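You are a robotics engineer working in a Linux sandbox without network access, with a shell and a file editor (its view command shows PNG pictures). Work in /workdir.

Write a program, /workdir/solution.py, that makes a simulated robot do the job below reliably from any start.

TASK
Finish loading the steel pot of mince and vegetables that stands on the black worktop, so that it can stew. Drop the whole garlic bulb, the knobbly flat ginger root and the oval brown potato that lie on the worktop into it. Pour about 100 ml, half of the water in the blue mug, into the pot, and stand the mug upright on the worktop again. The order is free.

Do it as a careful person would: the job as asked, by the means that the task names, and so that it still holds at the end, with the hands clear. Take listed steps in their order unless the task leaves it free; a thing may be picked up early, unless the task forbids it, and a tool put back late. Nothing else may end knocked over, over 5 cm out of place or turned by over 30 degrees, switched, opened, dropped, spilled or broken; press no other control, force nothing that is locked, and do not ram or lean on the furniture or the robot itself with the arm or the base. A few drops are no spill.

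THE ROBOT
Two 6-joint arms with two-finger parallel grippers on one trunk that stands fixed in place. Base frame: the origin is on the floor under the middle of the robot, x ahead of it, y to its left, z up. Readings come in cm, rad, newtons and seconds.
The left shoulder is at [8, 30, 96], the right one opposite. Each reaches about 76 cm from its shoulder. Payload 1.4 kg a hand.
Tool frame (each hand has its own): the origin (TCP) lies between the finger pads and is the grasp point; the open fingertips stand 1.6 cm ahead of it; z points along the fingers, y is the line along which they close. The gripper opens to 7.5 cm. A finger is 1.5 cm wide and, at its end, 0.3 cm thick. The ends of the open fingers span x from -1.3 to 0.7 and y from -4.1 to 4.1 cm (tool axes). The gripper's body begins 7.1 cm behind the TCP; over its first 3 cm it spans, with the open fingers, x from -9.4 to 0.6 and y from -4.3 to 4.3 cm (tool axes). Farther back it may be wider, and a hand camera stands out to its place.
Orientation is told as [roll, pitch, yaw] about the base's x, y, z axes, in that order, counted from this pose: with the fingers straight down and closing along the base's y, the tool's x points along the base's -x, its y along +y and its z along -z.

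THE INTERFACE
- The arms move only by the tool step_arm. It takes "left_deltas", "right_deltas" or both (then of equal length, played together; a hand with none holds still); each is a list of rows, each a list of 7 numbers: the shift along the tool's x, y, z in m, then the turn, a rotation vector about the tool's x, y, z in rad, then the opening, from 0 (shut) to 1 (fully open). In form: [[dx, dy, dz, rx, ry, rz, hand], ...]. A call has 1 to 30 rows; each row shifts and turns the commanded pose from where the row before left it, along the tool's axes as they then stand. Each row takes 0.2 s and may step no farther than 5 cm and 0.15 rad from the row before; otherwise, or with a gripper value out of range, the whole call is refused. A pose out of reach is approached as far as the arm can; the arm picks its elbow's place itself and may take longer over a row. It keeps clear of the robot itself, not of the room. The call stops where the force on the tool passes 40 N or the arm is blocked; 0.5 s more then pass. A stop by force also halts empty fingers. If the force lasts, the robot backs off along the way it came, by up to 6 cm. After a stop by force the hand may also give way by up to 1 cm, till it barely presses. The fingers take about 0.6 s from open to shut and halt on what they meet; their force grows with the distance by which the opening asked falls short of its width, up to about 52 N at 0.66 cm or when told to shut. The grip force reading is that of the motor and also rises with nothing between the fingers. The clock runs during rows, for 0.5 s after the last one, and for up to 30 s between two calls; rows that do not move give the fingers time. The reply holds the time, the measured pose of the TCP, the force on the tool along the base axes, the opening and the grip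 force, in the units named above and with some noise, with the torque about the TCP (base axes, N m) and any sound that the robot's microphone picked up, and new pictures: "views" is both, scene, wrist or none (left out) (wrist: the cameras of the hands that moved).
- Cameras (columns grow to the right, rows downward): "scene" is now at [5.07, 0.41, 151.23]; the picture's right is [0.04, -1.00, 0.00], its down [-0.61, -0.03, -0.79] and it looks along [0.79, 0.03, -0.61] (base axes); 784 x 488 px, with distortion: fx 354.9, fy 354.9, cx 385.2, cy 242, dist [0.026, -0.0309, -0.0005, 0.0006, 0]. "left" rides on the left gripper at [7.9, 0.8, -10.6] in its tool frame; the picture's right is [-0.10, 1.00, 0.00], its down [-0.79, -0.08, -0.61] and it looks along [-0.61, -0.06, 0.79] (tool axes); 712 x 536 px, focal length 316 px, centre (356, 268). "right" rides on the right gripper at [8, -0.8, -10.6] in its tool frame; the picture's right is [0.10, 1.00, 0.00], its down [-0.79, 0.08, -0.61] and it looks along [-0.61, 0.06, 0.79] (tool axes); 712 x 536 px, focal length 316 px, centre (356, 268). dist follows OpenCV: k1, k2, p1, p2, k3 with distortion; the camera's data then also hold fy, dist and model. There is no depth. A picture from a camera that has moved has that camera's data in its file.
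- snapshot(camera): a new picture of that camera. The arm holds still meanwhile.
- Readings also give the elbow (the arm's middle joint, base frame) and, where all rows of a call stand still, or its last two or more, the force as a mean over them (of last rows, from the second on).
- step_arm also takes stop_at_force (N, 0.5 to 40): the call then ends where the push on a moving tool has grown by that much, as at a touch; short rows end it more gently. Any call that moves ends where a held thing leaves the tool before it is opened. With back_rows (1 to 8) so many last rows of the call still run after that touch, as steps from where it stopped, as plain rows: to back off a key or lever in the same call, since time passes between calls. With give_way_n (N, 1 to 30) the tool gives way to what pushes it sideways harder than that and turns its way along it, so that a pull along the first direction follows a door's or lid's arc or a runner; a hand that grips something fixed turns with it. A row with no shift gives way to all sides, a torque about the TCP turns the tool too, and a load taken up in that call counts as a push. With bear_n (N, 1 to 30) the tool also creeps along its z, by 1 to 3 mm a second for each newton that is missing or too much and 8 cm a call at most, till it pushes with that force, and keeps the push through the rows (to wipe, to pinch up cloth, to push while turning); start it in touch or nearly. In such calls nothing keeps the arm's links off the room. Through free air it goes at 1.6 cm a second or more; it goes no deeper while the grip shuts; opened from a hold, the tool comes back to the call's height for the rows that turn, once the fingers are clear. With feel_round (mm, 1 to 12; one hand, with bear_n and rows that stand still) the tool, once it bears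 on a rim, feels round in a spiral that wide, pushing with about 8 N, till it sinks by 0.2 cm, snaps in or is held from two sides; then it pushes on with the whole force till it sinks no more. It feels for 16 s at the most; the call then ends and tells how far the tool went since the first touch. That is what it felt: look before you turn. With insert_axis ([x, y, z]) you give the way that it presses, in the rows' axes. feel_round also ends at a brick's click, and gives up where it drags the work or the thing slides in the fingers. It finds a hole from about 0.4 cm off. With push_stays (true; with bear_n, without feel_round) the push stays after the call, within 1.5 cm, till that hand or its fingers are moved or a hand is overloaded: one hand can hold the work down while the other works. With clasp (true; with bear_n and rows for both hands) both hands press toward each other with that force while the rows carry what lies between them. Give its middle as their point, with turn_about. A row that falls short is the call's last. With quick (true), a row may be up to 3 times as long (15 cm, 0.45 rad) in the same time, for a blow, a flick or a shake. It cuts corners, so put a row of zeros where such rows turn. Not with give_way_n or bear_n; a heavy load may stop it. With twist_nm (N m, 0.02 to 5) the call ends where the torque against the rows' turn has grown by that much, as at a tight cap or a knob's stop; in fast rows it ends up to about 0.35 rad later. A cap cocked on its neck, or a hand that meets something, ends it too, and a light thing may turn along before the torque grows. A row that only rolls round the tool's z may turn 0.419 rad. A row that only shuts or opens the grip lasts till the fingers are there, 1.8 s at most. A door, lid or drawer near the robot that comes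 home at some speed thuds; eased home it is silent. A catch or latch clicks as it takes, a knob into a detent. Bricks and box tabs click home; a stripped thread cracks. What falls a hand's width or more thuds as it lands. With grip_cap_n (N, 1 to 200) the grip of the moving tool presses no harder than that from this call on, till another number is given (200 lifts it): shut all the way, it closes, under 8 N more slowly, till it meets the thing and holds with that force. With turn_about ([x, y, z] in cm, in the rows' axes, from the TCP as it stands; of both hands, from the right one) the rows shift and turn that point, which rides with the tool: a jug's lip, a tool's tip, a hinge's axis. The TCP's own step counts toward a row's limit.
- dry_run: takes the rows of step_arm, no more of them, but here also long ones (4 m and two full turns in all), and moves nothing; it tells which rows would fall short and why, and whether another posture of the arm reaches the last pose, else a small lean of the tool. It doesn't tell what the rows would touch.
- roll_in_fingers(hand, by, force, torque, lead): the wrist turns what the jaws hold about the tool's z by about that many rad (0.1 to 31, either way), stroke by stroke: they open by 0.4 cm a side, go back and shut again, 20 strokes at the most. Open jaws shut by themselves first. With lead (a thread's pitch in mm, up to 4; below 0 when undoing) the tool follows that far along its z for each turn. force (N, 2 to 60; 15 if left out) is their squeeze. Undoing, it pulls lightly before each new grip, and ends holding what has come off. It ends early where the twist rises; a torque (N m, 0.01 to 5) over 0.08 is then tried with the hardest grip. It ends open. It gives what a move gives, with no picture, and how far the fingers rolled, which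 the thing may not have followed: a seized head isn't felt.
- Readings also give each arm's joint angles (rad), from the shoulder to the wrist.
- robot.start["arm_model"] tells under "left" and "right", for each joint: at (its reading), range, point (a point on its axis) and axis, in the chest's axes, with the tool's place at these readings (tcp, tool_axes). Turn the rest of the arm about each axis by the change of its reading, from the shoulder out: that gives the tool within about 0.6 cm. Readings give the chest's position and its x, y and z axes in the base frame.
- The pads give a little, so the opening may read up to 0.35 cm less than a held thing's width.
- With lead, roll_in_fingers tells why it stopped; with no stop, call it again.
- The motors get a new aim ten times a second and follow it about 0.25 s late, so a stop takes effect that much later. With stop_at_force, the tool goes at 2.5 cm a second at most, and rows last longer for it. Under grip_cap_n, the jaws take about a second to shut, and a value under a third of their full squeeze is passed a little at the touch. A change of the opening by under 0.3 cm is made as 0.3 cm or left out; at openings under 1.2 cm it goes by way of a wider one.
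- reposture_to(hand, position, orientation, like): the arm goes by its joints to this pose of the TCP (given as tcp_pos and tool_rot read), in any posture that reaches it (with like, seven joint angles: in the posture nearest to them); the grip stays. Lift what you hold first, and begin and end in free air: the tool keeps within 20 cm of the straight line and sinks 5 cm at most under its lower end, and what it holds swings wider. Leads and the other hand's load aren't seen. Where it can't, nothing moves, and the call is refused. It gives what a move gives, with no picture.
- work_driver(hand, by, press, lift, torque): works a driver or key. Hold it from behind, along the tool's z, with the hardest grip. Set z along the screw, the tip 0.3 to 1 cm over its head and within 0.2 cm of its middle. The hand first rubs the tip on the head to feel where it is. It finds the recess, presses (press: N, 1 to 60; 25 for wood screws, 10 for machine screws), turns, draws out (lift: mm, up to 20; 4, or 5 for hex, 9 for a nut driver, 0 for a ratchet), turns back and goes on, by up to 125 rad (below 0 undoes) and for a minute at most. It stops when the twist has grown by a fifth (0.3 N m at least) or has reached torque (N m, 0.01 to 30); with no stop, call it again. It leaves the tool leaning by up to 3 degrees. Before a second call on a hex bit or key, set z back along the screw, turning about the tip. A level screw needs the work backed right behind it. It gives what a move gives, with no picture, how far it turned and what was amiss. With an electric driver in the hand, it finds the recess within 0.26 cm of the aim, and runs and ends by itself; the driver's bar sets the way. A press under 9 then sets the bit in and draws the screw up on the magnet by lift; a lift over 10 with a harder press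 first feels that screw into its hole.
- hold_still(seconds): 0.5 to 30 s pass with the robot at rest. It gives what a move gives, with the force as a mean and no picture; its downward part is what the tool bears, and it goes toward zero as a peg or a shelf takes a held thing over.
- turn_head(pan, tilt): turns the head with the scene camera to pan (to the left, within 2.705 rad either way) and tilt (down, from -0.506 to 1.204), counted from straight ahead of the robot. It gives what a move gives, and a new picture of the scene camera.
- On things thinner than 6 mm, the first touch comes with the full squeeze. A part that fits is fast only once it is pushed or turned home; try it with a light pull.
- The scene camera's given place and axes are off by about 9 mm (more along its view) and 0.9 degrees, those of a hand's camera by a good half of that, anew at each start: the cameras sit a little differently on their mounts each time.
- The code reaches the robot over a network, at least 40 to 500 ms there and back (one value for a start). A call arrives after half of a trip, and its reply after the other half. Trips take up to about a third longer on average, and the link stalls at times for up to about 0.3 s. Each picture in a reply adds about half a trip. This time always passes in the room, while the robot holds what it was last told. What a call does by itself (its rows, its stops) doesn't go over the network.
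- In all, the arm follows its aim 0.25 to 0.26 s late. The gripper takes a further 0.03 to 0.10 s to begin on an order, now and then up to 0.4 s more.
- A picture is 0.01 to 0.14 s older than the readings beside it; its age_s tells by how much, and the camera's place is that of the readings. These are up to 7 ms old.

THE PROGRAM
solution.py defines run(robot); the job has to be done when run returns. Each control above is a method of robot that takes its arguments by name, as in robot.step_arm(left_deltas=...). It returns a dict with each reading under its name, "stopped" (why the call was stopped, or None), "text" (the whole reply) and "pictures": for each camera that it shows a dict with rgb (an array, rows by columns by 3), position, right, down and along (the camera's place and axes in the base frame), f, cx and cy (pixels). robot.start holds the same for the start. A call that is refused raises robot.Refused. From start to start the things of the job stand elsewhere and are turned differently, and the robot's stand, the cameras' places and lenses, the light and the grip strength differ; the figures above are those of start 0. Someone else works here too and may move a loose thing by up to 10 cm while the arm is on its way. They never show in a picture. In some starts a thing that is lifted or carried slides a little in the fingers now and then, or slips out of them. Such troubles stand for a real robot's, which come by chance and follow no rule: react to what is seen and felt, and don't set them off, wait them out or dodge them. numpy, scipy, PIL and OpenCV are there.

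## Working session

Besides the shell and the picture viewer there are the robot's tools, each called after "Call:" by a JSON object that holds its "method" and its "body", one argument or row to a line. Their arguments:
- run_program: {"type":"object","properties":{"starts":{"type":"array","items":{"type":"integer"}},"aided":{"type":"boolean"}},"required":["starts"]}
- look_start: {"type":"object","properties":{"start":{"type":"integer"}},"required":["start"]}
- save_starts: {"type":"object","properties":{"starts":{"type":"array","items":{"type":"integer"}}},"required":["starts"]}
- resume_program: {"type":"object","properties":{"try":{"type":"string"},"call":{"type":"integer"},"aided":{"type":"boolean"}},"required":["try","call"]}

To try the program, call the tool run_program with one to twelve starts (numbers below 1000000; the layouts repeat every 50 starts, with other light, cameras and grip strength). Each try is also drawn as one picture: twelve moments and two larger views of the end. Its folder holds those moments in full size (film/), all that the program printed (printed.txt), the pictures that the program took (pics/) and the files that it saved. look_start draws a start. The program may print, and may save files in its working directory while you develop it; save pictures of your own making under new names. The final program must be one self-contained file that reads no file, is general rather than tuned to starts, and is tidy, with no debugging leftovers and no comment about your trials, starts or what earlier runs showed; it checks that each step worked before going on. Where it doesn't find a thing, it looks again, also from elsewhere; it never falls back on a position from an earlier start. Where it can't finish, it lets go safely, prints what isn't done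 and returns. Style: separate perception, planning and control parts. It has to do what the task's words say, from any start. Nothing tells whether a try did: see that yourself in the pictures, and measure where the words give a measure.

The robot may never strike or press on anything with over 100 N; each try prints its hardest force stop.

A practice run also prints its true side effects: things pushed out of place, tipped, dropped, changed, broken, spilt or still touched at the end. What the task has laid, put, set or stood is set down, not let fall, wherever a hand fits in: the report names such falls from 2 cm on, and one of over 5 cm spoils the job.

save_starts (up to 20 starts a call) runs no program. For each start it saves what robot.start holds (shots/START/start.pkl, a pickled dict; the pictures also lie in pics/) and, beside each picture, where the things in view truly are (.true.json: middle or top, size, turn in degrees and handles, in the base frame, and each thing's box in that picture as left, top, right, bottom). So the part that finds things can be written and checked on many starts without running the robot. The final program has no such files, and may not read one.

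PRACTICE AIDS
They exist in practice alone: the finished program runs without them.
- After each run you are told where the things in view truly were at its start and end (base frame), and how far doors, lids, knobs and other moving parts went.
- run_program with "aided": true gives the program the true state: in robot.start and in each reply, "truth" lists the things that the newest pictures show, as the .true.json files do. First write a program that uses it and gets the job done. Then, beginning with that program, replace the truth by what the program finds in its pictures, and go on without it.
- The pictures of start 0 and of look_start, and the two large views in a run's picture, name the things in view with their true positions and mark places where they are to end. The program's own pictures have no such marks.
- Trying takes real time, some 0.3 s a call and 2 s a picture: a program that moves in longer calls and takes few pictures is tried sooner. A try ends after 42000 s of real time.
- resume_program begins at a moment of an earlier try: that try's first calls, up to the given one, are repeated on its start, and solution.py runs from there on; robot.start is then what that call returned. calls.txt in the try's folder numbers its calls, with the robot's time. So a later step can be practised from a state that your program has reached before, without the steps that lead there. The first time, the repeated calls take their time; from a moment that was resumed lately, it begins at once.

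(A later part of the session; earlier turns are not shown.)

Call:
{"method": "run_program", "body": {
  "starts": [24,25,26,27],
  "aided": false
}}

```text
start 24: the program ran to its end; ended at 401 s after 174 calls; force stops 0; side effects: none; picture: runs/027_start24/film.png
truly, at the start (base frame, cm): garlic bulb middle [51.8, 21.8, 94.6], turned -91.0 degrees; steel pot middle [64.7, 10.0, 97.3], turned -90.0 degrees; ginger root middle [53.7, -5.0, 93.4], turned 0.0 degrees; potato middle [52.2, -15.0, 94.6], turned 0.0 degrees; mug middle [65.0, -21.0, 96.7], turned 69.0 degrees; black worktop top [84.0, -51.0, 92.0], turned -90.0 degrees; front right burner knob middle [57.3, 38.0, 82.8], turned to 0.0 degrees (shut 0.0, open 170.0); back right burner knob middle [57.3, 45.5, 82.8], turned to 0.0 degrees (shut 0.0, open 170.0); wooden spoon middle [62.8, -38.0, 92.6], turned 0.0 degrees; garlic paste jar middle [64.0, -55.0, 97.1], turned -90.0 degrees; jar lid middle [64.0, -55.0, 102.0], turned -90.0 degrees; medium burner cap middle [74.2, 48.1, 91.9], turned -90.0 degrees; left pan cupboard door middle [52.9, -39.1, 51.6], turned to 0.0 degrees (shut 0.0, open 108.0); sunflower oil bottle middle [79.2, -23.0, 105.6], turned -120.0 degrees; onion bowl middle [82.2, -35.5, 95.7], turned -90.0 degrees; top drawer middle [72.7, 3.0, 78.9], slid to 0.0 (shut 0.0, open 47.5)
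truly, at the end (base frame, cm): garlic bulb middle [54.5, 7.8, 96.2], turned 86.0 degrees; steel pot middle [64.7, 10.0, 97.3], turned -90.0 degrees; ginger root middle [62.2, 6.0, 96.3], turned 35.0 degrees; potato middle [59.9, 12.9, 96.5], turned -25.0 degrees; mug middle [53.8, -6.9, 96.7], turned 123.0 degrees; black worktop top [84.0, -51.0, 92.0], turned -90.0 degrees; jar lid middle [64.0, -55.0, 102.0], turned -90.0 degrees; front right burner knob middle [57.3, 38.0, 82.8], turned to 0.0 degrees (shut 0.0, open 170.0); back right burner knob middle [57.3, 45.5, 82.8], turned to 0.0 degrees (shut 0.0, open 170.0); wooden spoon middle [62.8, -38.0, 92.6], turned 0.0 degrees; garlic paste jar middle [64.0, -55.0, 97.1], turned -90.0 degrees
truly, parts that move: front right burner knob turns from 0 (shut) to 170 (open) degrees: 0 at the start, 0 to 0 on the way, 0 at the end; back right burner knob turns from 0 (shut) to 170 (open) degrees: 0 at the start, 0 to 0 on the way, 0 at the end; left pan cupboard door turns from 0 (shut) to 108 (open) degrees: 0 at the start, 0 to 0 on the way, 0 at the end; top drawer slides from 0 (shut) to 475 (open) mm: 0 at the start, 0 to 0 on the way, 0 at the end; second drawer slides from 0 (shut) to 475 (open) mm: 0 at the start, 0 to 0 on the way, 0 at the end
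Looking again: the potato is 1.9 cm from where it was.
Looking again: the left arm was stopped (stopped in row 6 (left hand): the held thing left the tool; the commanded pose is now the measured one).
The garlic bulb does not show in the pot, but was let go in it and is not on the worktop.
Done: the three foods are in the pot, and about 91 ml of water.

start 25: the program ran to its end; ended at 387 s after 158 calls; force stops 0; side effects: mug tipped; spilled 199 ml or g; something was spilt; picture: runs/027_start25/film.png
truly, at the start (base frame, cm): garlic bulb middle [53.0, 18.0, 94.6], turned -90.0 degrees; steel pot middle [66.0, 6.0, 97.3], turned -90.0 degrees; ginger root middle [55.0, -9.0, 93.4], turned 0.0 degrees; potato middle [53.0, -22.1, 94.6], turned -62.0 degrees; mug middle [65.3, -21.1, 96.7], turned -82.0 degrees; black worktop top [84.0, -51.0, 92.0], turned -90.0 degrees; front right burner knob middle [57.3, 38.0, 82.8], turned to 0.0 degrees (shut 0.0, open 170.0); back right burner knob middle [57.3, 45.5, 82.8], turned to 0.0 degrees (shut 0.0, open 170.0); wooden spoon middle [64.1, -42.0, 92.6], turned 0.0 degrees; garlic paste jar middle [64.0, -55.0, 97.1], turned -90.0 degrees; jar lid middle [64.0, -55.0, 102.0], turned -90.0 degrees; medium burner cap middle [74.2, 48.1, 91.9], turned -90.0 degrees; left pan cupboard door middle [52.9, -39.1, 51.6], turned to 0.0 degrees (shut 0.0, open 108.0); sunflower oil bottle middle [80.5, -27.0, 105.6], turned -120.0 degrees; top drawer middle [72.7, 3.0, 78.9], slid to 0.0 (shut 0.0, open 47.5)
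truly, at the end (base frame, cm): garlic bulb middle [61.6, 12.3, 97.7], turned -102.0 degrees; steel pot middle [66.0, 6.0, 97.3], turned -90.0 degrees; ginger root middle [65.9, 0.7, 96.7], turned 8.0 degrees; potato middle [63.4, 5.5, 96.7], turned 38.0 degrees; mug middle [57.4, -25.0, 95.1], turned -12.0 degrees; black worktop top [84.0, -51.0, 92.0], turned -90.0 degrees; back right burner knob middle [57.3, 45.5, 82.8], turned to 0.0 degrees (shut 0.0, open 170.0); front right burner knob middle [57.3, 38.0, 82.8], turned to 0.0 degrees (shut 0.0, open 170.0); jar lid middle [64.0, -55.0, 102.0], turned -90.0 degrees; garlic paste jar middle [64.0, -55.0, 97.1], turned -90.0 degrees; wooden spoon middle [64.1, -42.0, 92.6], turned 0.0 degrees
truly, parts that move: front right burner knob turns from 0 (shut) to 170 (open) degrees: 0 at the start, 0 to 0 on the way, 0 at the end; back right burner knob turns from 0 (shut) to 170 (open) degrees: 0 at the start, 0 to 0 on the way, 0 at the end; left pan cupboard door turns from 0 (shut) to 108 (open) degrees: 0 at the start, 0 to 0 on the way, 0 at the end; top drawer slides from 0 (shut) to 475 (open) mm: 0 at the start, 0 to 0 on the way, 0 at the end; second drawer slides from 0 (shut) to 475 (open) mm: 0 at the start, 0 to 0 on the way, 0 at the end
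Looking again: the right arm was stopped (stopped in row 11 (right hand): the held thing left the tool; the commanded pose is now the measured one).
Looking again: the mug is not to be seen standing.
Looking again: the mug is not to be seen standing.
Looking again: the mug is not to be seen standing.
Looking again: the mug is not to be seen standing.
Looking again: the mug is not to be seen standing.
Looking again: the mug is not to be seen standing.
Looking again: the mug is not to be seen standing.
Looking again: the mug is not to be seen standing.
Looking again: the mug is not to be seen standing.
Looking again: the mug is not to be seen standing.
Not done: the water is not poured, or the mug not stood up again.

start 26: the program ran to its end; ended at 400 s after 132 calls; force stops 0; side effects: none; picture: runs/027_start26/film.png
truly, at the start (base frame, cm): garlic bulb middle [58.0, 23.5, 94.6], turned -90.0 degrees; steel pot middle [71.0, 11.5, 97.3], turned -90.0 degrees; ginger root middle [60.0, -3.5, 93.4], turned 0.0 degrees; potato middle [58.5, -13.5, 94.6], turned 0.0 degrees; mug middle [71.5, -25.1, 96.7], turned -135.0 degrees; black worktop top [89.0, -46.0, 92.0], turned -90.0 degrees; back right burner knob middle [62.3, 50.5, 82.8], turned to 0.0 degrees (shut 0.0, open 170.0); wooden spoon middle [69.1, -36.5, 92.6], turned 0.0 degrees; garlic paste jar middle [69.0, -50.0, 97.1], turned -90.0 degrees; jar lid middle [69.0, -50.0, 102.0], turned -90.0 degrees; left pan cupboard door middle [57.9, -34.1, 51.6], turned to 0.0 degrees (shut 0.0, open 108.0); top drawer middle [77.7, 8.0, 78.9], slid to 0.0 (shut 0.0, open 47.5)
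truly, at the end (base frame, cm): garlic bulb middle [66.7, 15.0, 98.5], turned -70.0 degrees; steel pot middle [71.0, 11.5, 97.3], turned -90.0 degrees; ginger root middle [70.0, 17.9, 96.6], turned -26.0 degrees; potato middle [64.8, 9.5, 96.6], turned 25.0 degrees; mug middle [71.5, -25.1, 96.7], turned -135.0 degrees; black worktop top [89.0, -46.0, 92.0], turned -90.0 degrees; jar lid middle [69.0, -50.0, 102.0], turned -90.0 degrees; front right burner knob middle [62.3, 43.0, 82.8], turned to 0.0 degrees (shut 0.0, open 170.0)
truly, parts that move: back right burner knob turns from 0 (shut) to 170 (open) degrees: 0 at the start, 0 to 0 on the way, 0 at the end; left pan cupboard door turns from 0 (shut) to 108 (open) degrees: 0 at the start, 0 to 0 on the way, 0 at the end; top drawer slides from 0 (shut) to 475 (open) mm: 0 at the start, 0 to 0 on the way, 0 at the end; front right burner knob turns from 0 (shut) to 170 (open) degrees: 0 at the start, 0 to 0 on the way, 0 at the end; second drawer slides from 0 (shut) to 475 (open) mm: 0 at the start, 0 to 0 on the way, 0 at the end
Looking again: the potato is 1.8 cm from where it was.
Looking again: the ginger root is 2.7 cm from where it was.
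Looking again: the mug cannot be taken as planned.
Looking again: the mug cannot be taken.
Looking again: the mug cannot be taken.
Looking again: the mug cannot be taken.
Looking again: the mug cannot be taken.
Looking again: the mug cannot be taken.
Looking again: the mug cannot be taken.
Looking again: the mug cannot be taken.
Looking again: the mug cannot be taken as planned.
Looking again: the mug cannot be taken.
Looking again: the mug cannot be taken.
Looking again: the mug cannot be taken.
Not done: the water is not poured, or the mug not stood up again.

start 27: the program ran to its end; ended at 326 s after 120 calls; force stops 0; side effects: none; picture: runs/027_start27/film.png
truly, at the start (base frame, cm): garlic bulb middle [43.0, 18.3, 94.6], turned -90.0 degrees; steel pot middle [56.0, 6.3, 97.3], turned -90.0 degrees; ginger root middle [45.0, -8.7, 93.4], turned 0.0 degrees; potato middle [41.4, -18.5, 94.6], turned 95.0 degrees; mug middle [56.7, -25.3, 96.7], turned -45.0 degrees; black worktop top [74.0, -51.0, 92.0], turned -90.0 degrees; front right burner knob middle [47.3, 38.0, 82.8], turned to 0.0 degrees (shut 0.0, open 170.0); wooden spoon middle [54.1, -41.7, 92.6], turned 0.0 degrees; garlic paste jar middle [54.0, -55.0, 97.1], turned -90.0 degrees; jar lid middle [54.0, -55.0, 102.0], turned -90.0 degrees; medium burner cap middle [64.2, 48.1, 91.9], turned -90.0 degrees; left pan cupboard door middle [42.9, -39.1, 51.6], turned to 0.0 degrees (shut 0.0, open 108.0); sunflower oil bottle middle [70.5, -26.7, 105.6], turned -120.0 degrees; top drawer middle [62.7, 3.0, 78.9], slid to 0.0 (shut 0.0, open 47.5); onion bowl middle [73.5, -39.2, 95.7], turned -90.0 degrees
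truly, at the end (base frame, cm): garlic bulb middle [62.5, 2.4, 96.6], turned -28.0 degrees; steel pot middle [56.0, 6.3, 97.3], turned -90.0 degrees; ginger root middle [56.7, -0.5, 96.5], turned 41.0 degrees; potato middle [49.0, 8.3, 96.4], turned 134.0 degrees; mug middle [56.7, -25.1, 96.7], turned -47.0 degrees; black worktop top [74.0, -51.0, 92.0], turned -90.0 degrees; jar lid middle [54.0, -55.0, 102.0], turned -90.0 degrees; garlic paste jar middle [54.0, -55.0, 97.1], turned -90.0 degrees; back right burner knob middle [47.3, 45.5, 82.8], turned to 0.0 degrees (shut 0.0, open 170.0); front right burner knob middle [47.3, 38.0, 82.8], turned to 0.0 degrees (shut 0.0, open 170.0); wooden spoon middle [54.1, -41.7, 92.6], turned 0.0 degrees; oven temperature knob middle [47.3, 66.8, 82.8], turned to 0.0 degrees (shut 0.0, open 270.0); medium burner cap middle [64.2, 48.1, 91.9], turned -90.0 degrees
truly, parts that move: front right burner knob turns from 0 (shut) to 170 (open) degrees: 0 at the start, 0 to 0 on the way, 0 at the end; left pan cupboard door turns from 0 (shut) to 108 (open) degrees: 0 at the start, 0 to 0 on the way, 0 at the end; top drawer slides from 0 (shut) to 475 (open) mm: 0 at the start, 0 to 0 on the way, 0 at the end; back right burner knob turns from 0 (shut) to 170 (open) degrees: 0 at the start, 0 to 0 on the way, 0 at the end; oven temperature knob turns from 0 (shut) to 270 (open) degrees: 0 at the start, 0 to 0 on the way, 0 at the end; second drawer slides from 0 (shut) to 475 (open) mm: 0 at the start, 0 to 0 on the way, 0 at the end
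Looking again: the potato is 2.2 cm from where it was.
Looking again: the ginger root is 2.1 cm from where it was.
Looking again: the garlic bulb is 1.8 cm from where it was.
Done: the three foods are in the pot, and about 106 ml of water.
```

```bash
cd /workdir; cmp solution.py runs/027_start24/solution.py && echo same
```

```text
same
```

```bash
cd /workdir; ls runs/027_start25/pics | grep png | tr '\n' ' '; echo; grep -n -i -B14 -A3 "left the tool" runs/027_start25/calls.txt | cut -c1-200 | tail -40; ls runs/027_start25/film; python3 - <<'E'
import cv2,numpy as np,glob
ims=[cv2.resize(cv2.imread(sorted(glob.glob(f'/workdir/runs/027_start{s}/film/*'))[-1]),(784,488)) for s in (24,25,26,27)]
cv2.imwrite('/workdir/view/s.png',np.vstack([np.hstack(ims[:2]),np.hstack(ims[2:])]))
E
```

```text
000_left.png 000_right.png 000_scene.png 005_right.png 012_left.png 014_scene.png 017_right.png 019_right.png 026_scene.png 034_scene.png 035_scene.png 038_right.png 040_right.png 049_scene.png 055_scene.png 056_scene.png 059_left.png 061_left.png 072_scene.png 077_scene.png 078_scene.png 080_right.png 083_right.png 086_right.png 091_right.png 092_scene.png 094_right.png 097_right.png 111_scene.png 113_right.png 116_right.png 118_right.png 122_right.png 123_scene.png 125_right.png 134_scene.png 135_scene.png 136_scene.png 137_scene.png 138_scene.png 139_scene.png 140_scene.png 141_scene.png 142_scene.png 143_scene.png 144_scene.png 145_scene.png 146_scene.png 147_scene.png 148_scene.png 149_scene.png 150_scene.png 151_scene.png 152_scene.png 153_scene.png 154_scene.png 155_scene.png 156_scene.png 157_scene.png 158_scene.png 159_scene.png 160_scene.png 161_scene.png 162_scene.png 163_scene.png 164_scene.png 165_scene.png 166_scene.png 167_scene.png 168_scene.png 169_scene.png 170_scene.png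 171_scene.png 172_scene.png 173_scene.png 174_scene.png 175_scene.png 176_scene.png 177_scene.png 178_scene.png 179_scene.png 180_scene.png 181_scene.png 182_scene.png 183_scene.png 
00_0s.png
01_97s.png
02_158s.png
03_289s.png
04_311s.png
05_329s.png
06_343s.png
07_355s.png
08_364s.png
09_373s.png
10_379s.png
11_387s.png
```

View /workdir/view/s.png

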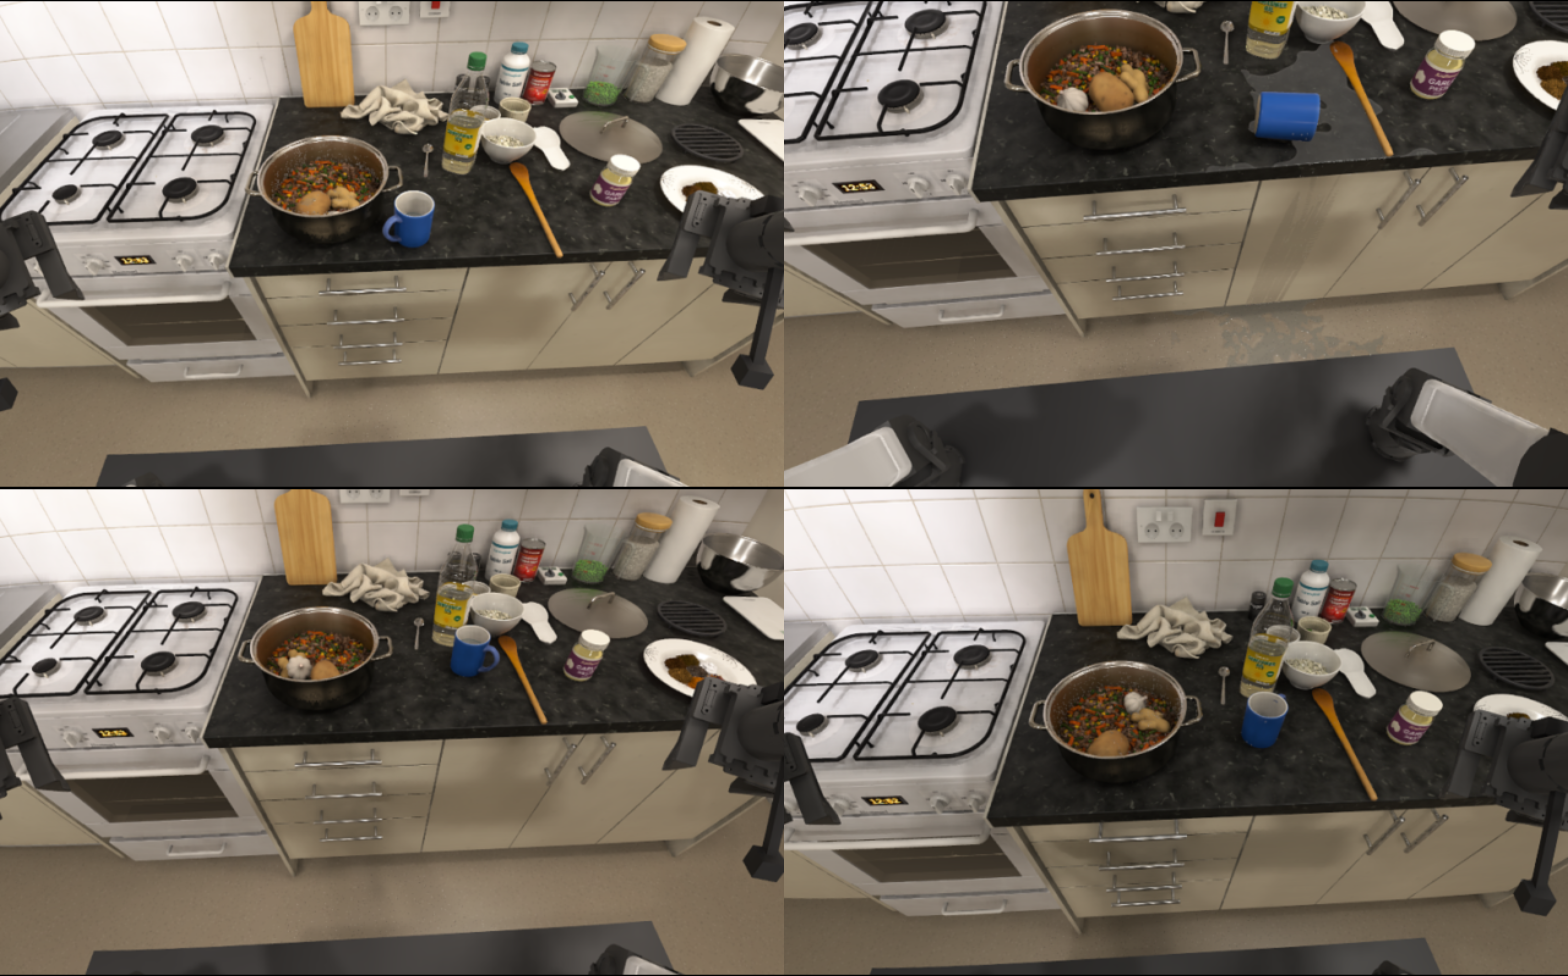

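```bash
cd /workdir; sed -n 68,118p runs/027_start25/calls.txt | cut -c1-130 | awk 'NR%1==0' | head -52; python3 - <<'E'
import cv2,numpy as np,glob
d='/workdir/runs/027_start25/pics/'
ims=[cv2.resize(cv2.imread(d+f+'.png'),(534,402)) for f in ('091_right','094_right','097_right','111_scene','118_right','122_right','123_scene','125_right','134_scene')]
cv2.imwrite('/workdir/view/s.png',np.vstack([np.hstack(ims[i:i+3]) for i in (0,3,6)]))
E
```

```text
68 183.6 s step_arm
69 184.8 s step_arm
70 186.8 s step_arm
71 187.9 s step_arm
72 189.8 s turn_head
73 193.8 s step_arm
74 194.9 s step_arm
75 201.8 s step_arm
76 202.8 s step_arm
77 205.4 s step_arm
78 206.7 s step_arm
79 207.9 s step_arm
80 210.0 s step_arm
81 212.4 s step_arm
82 213.6 s step_arm
83 214.9 s step_arm
84 216.1 s step_arm
85 217.4 s step_arm
86 220.8 s step_arm
87 226.4 s step_arm
88 227.7 s turn_head
89 234.4 s step_arm
90 235.5 s step_arm
91 243.0 s step_arm
92 244.0 s step_arm
93 246.3 s step_arm
94 247.4 s step_arm
95 250.1 s step_arm
96 251.3 s step_arm
97 253.4 s step_arm
98 254.4 s step_arm
99 256.3 s turn_head
100 260.2 s step_arm
101 261.3 s step_arm
102 265.9 s step_arm
103 267.1 s step_arm
104 268.2 s step_arm
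105 269.4 s step_arm
106 270.7 s step_arm
107 271.9 s step_arm
108 276.8 s step_arm
109 278.1 s turn_head
110 280.4 s turn_head
111 282.8 s turn_head
112 285.0 s turn_head
113 287.1 s turn_head
114 289.1 s turn_head
115 291.4 s turn_head
116 293.8 s turn_head
117 296.0 s turn_head
118 298.2 s turn_head
```

View /workdir/view/s.png

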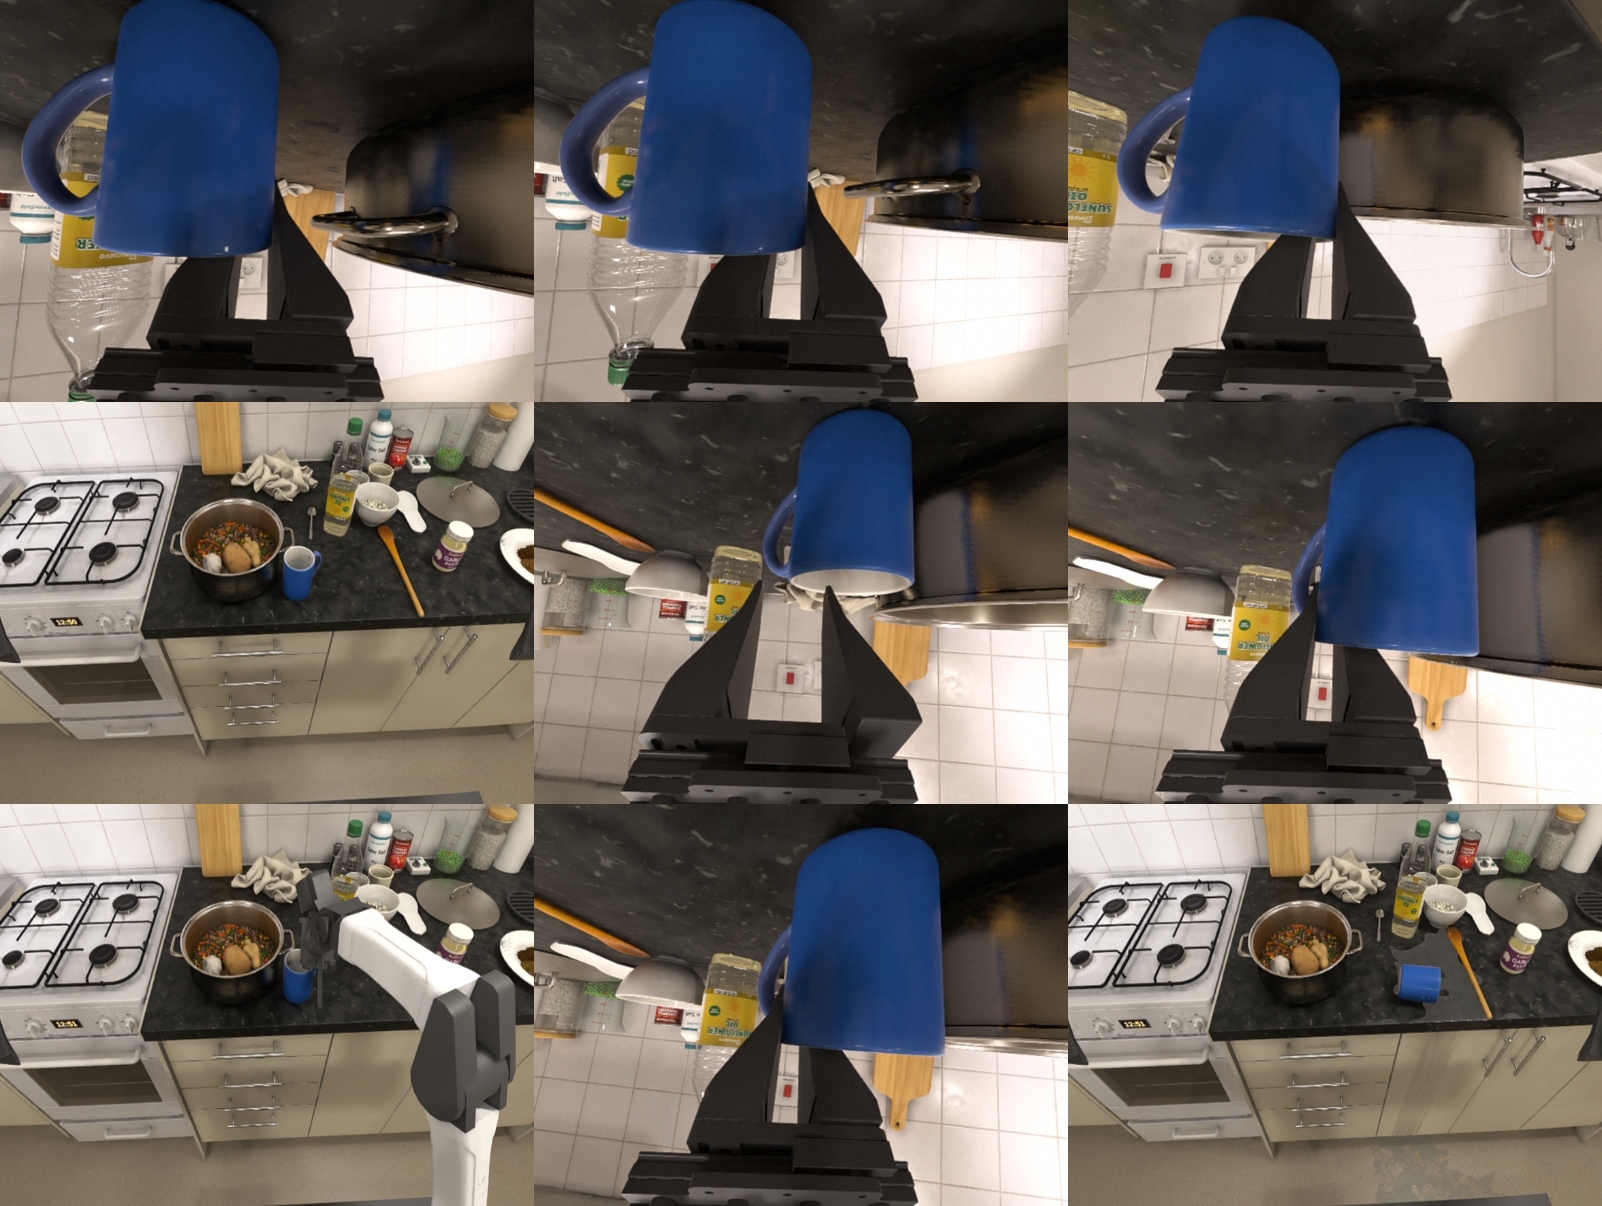

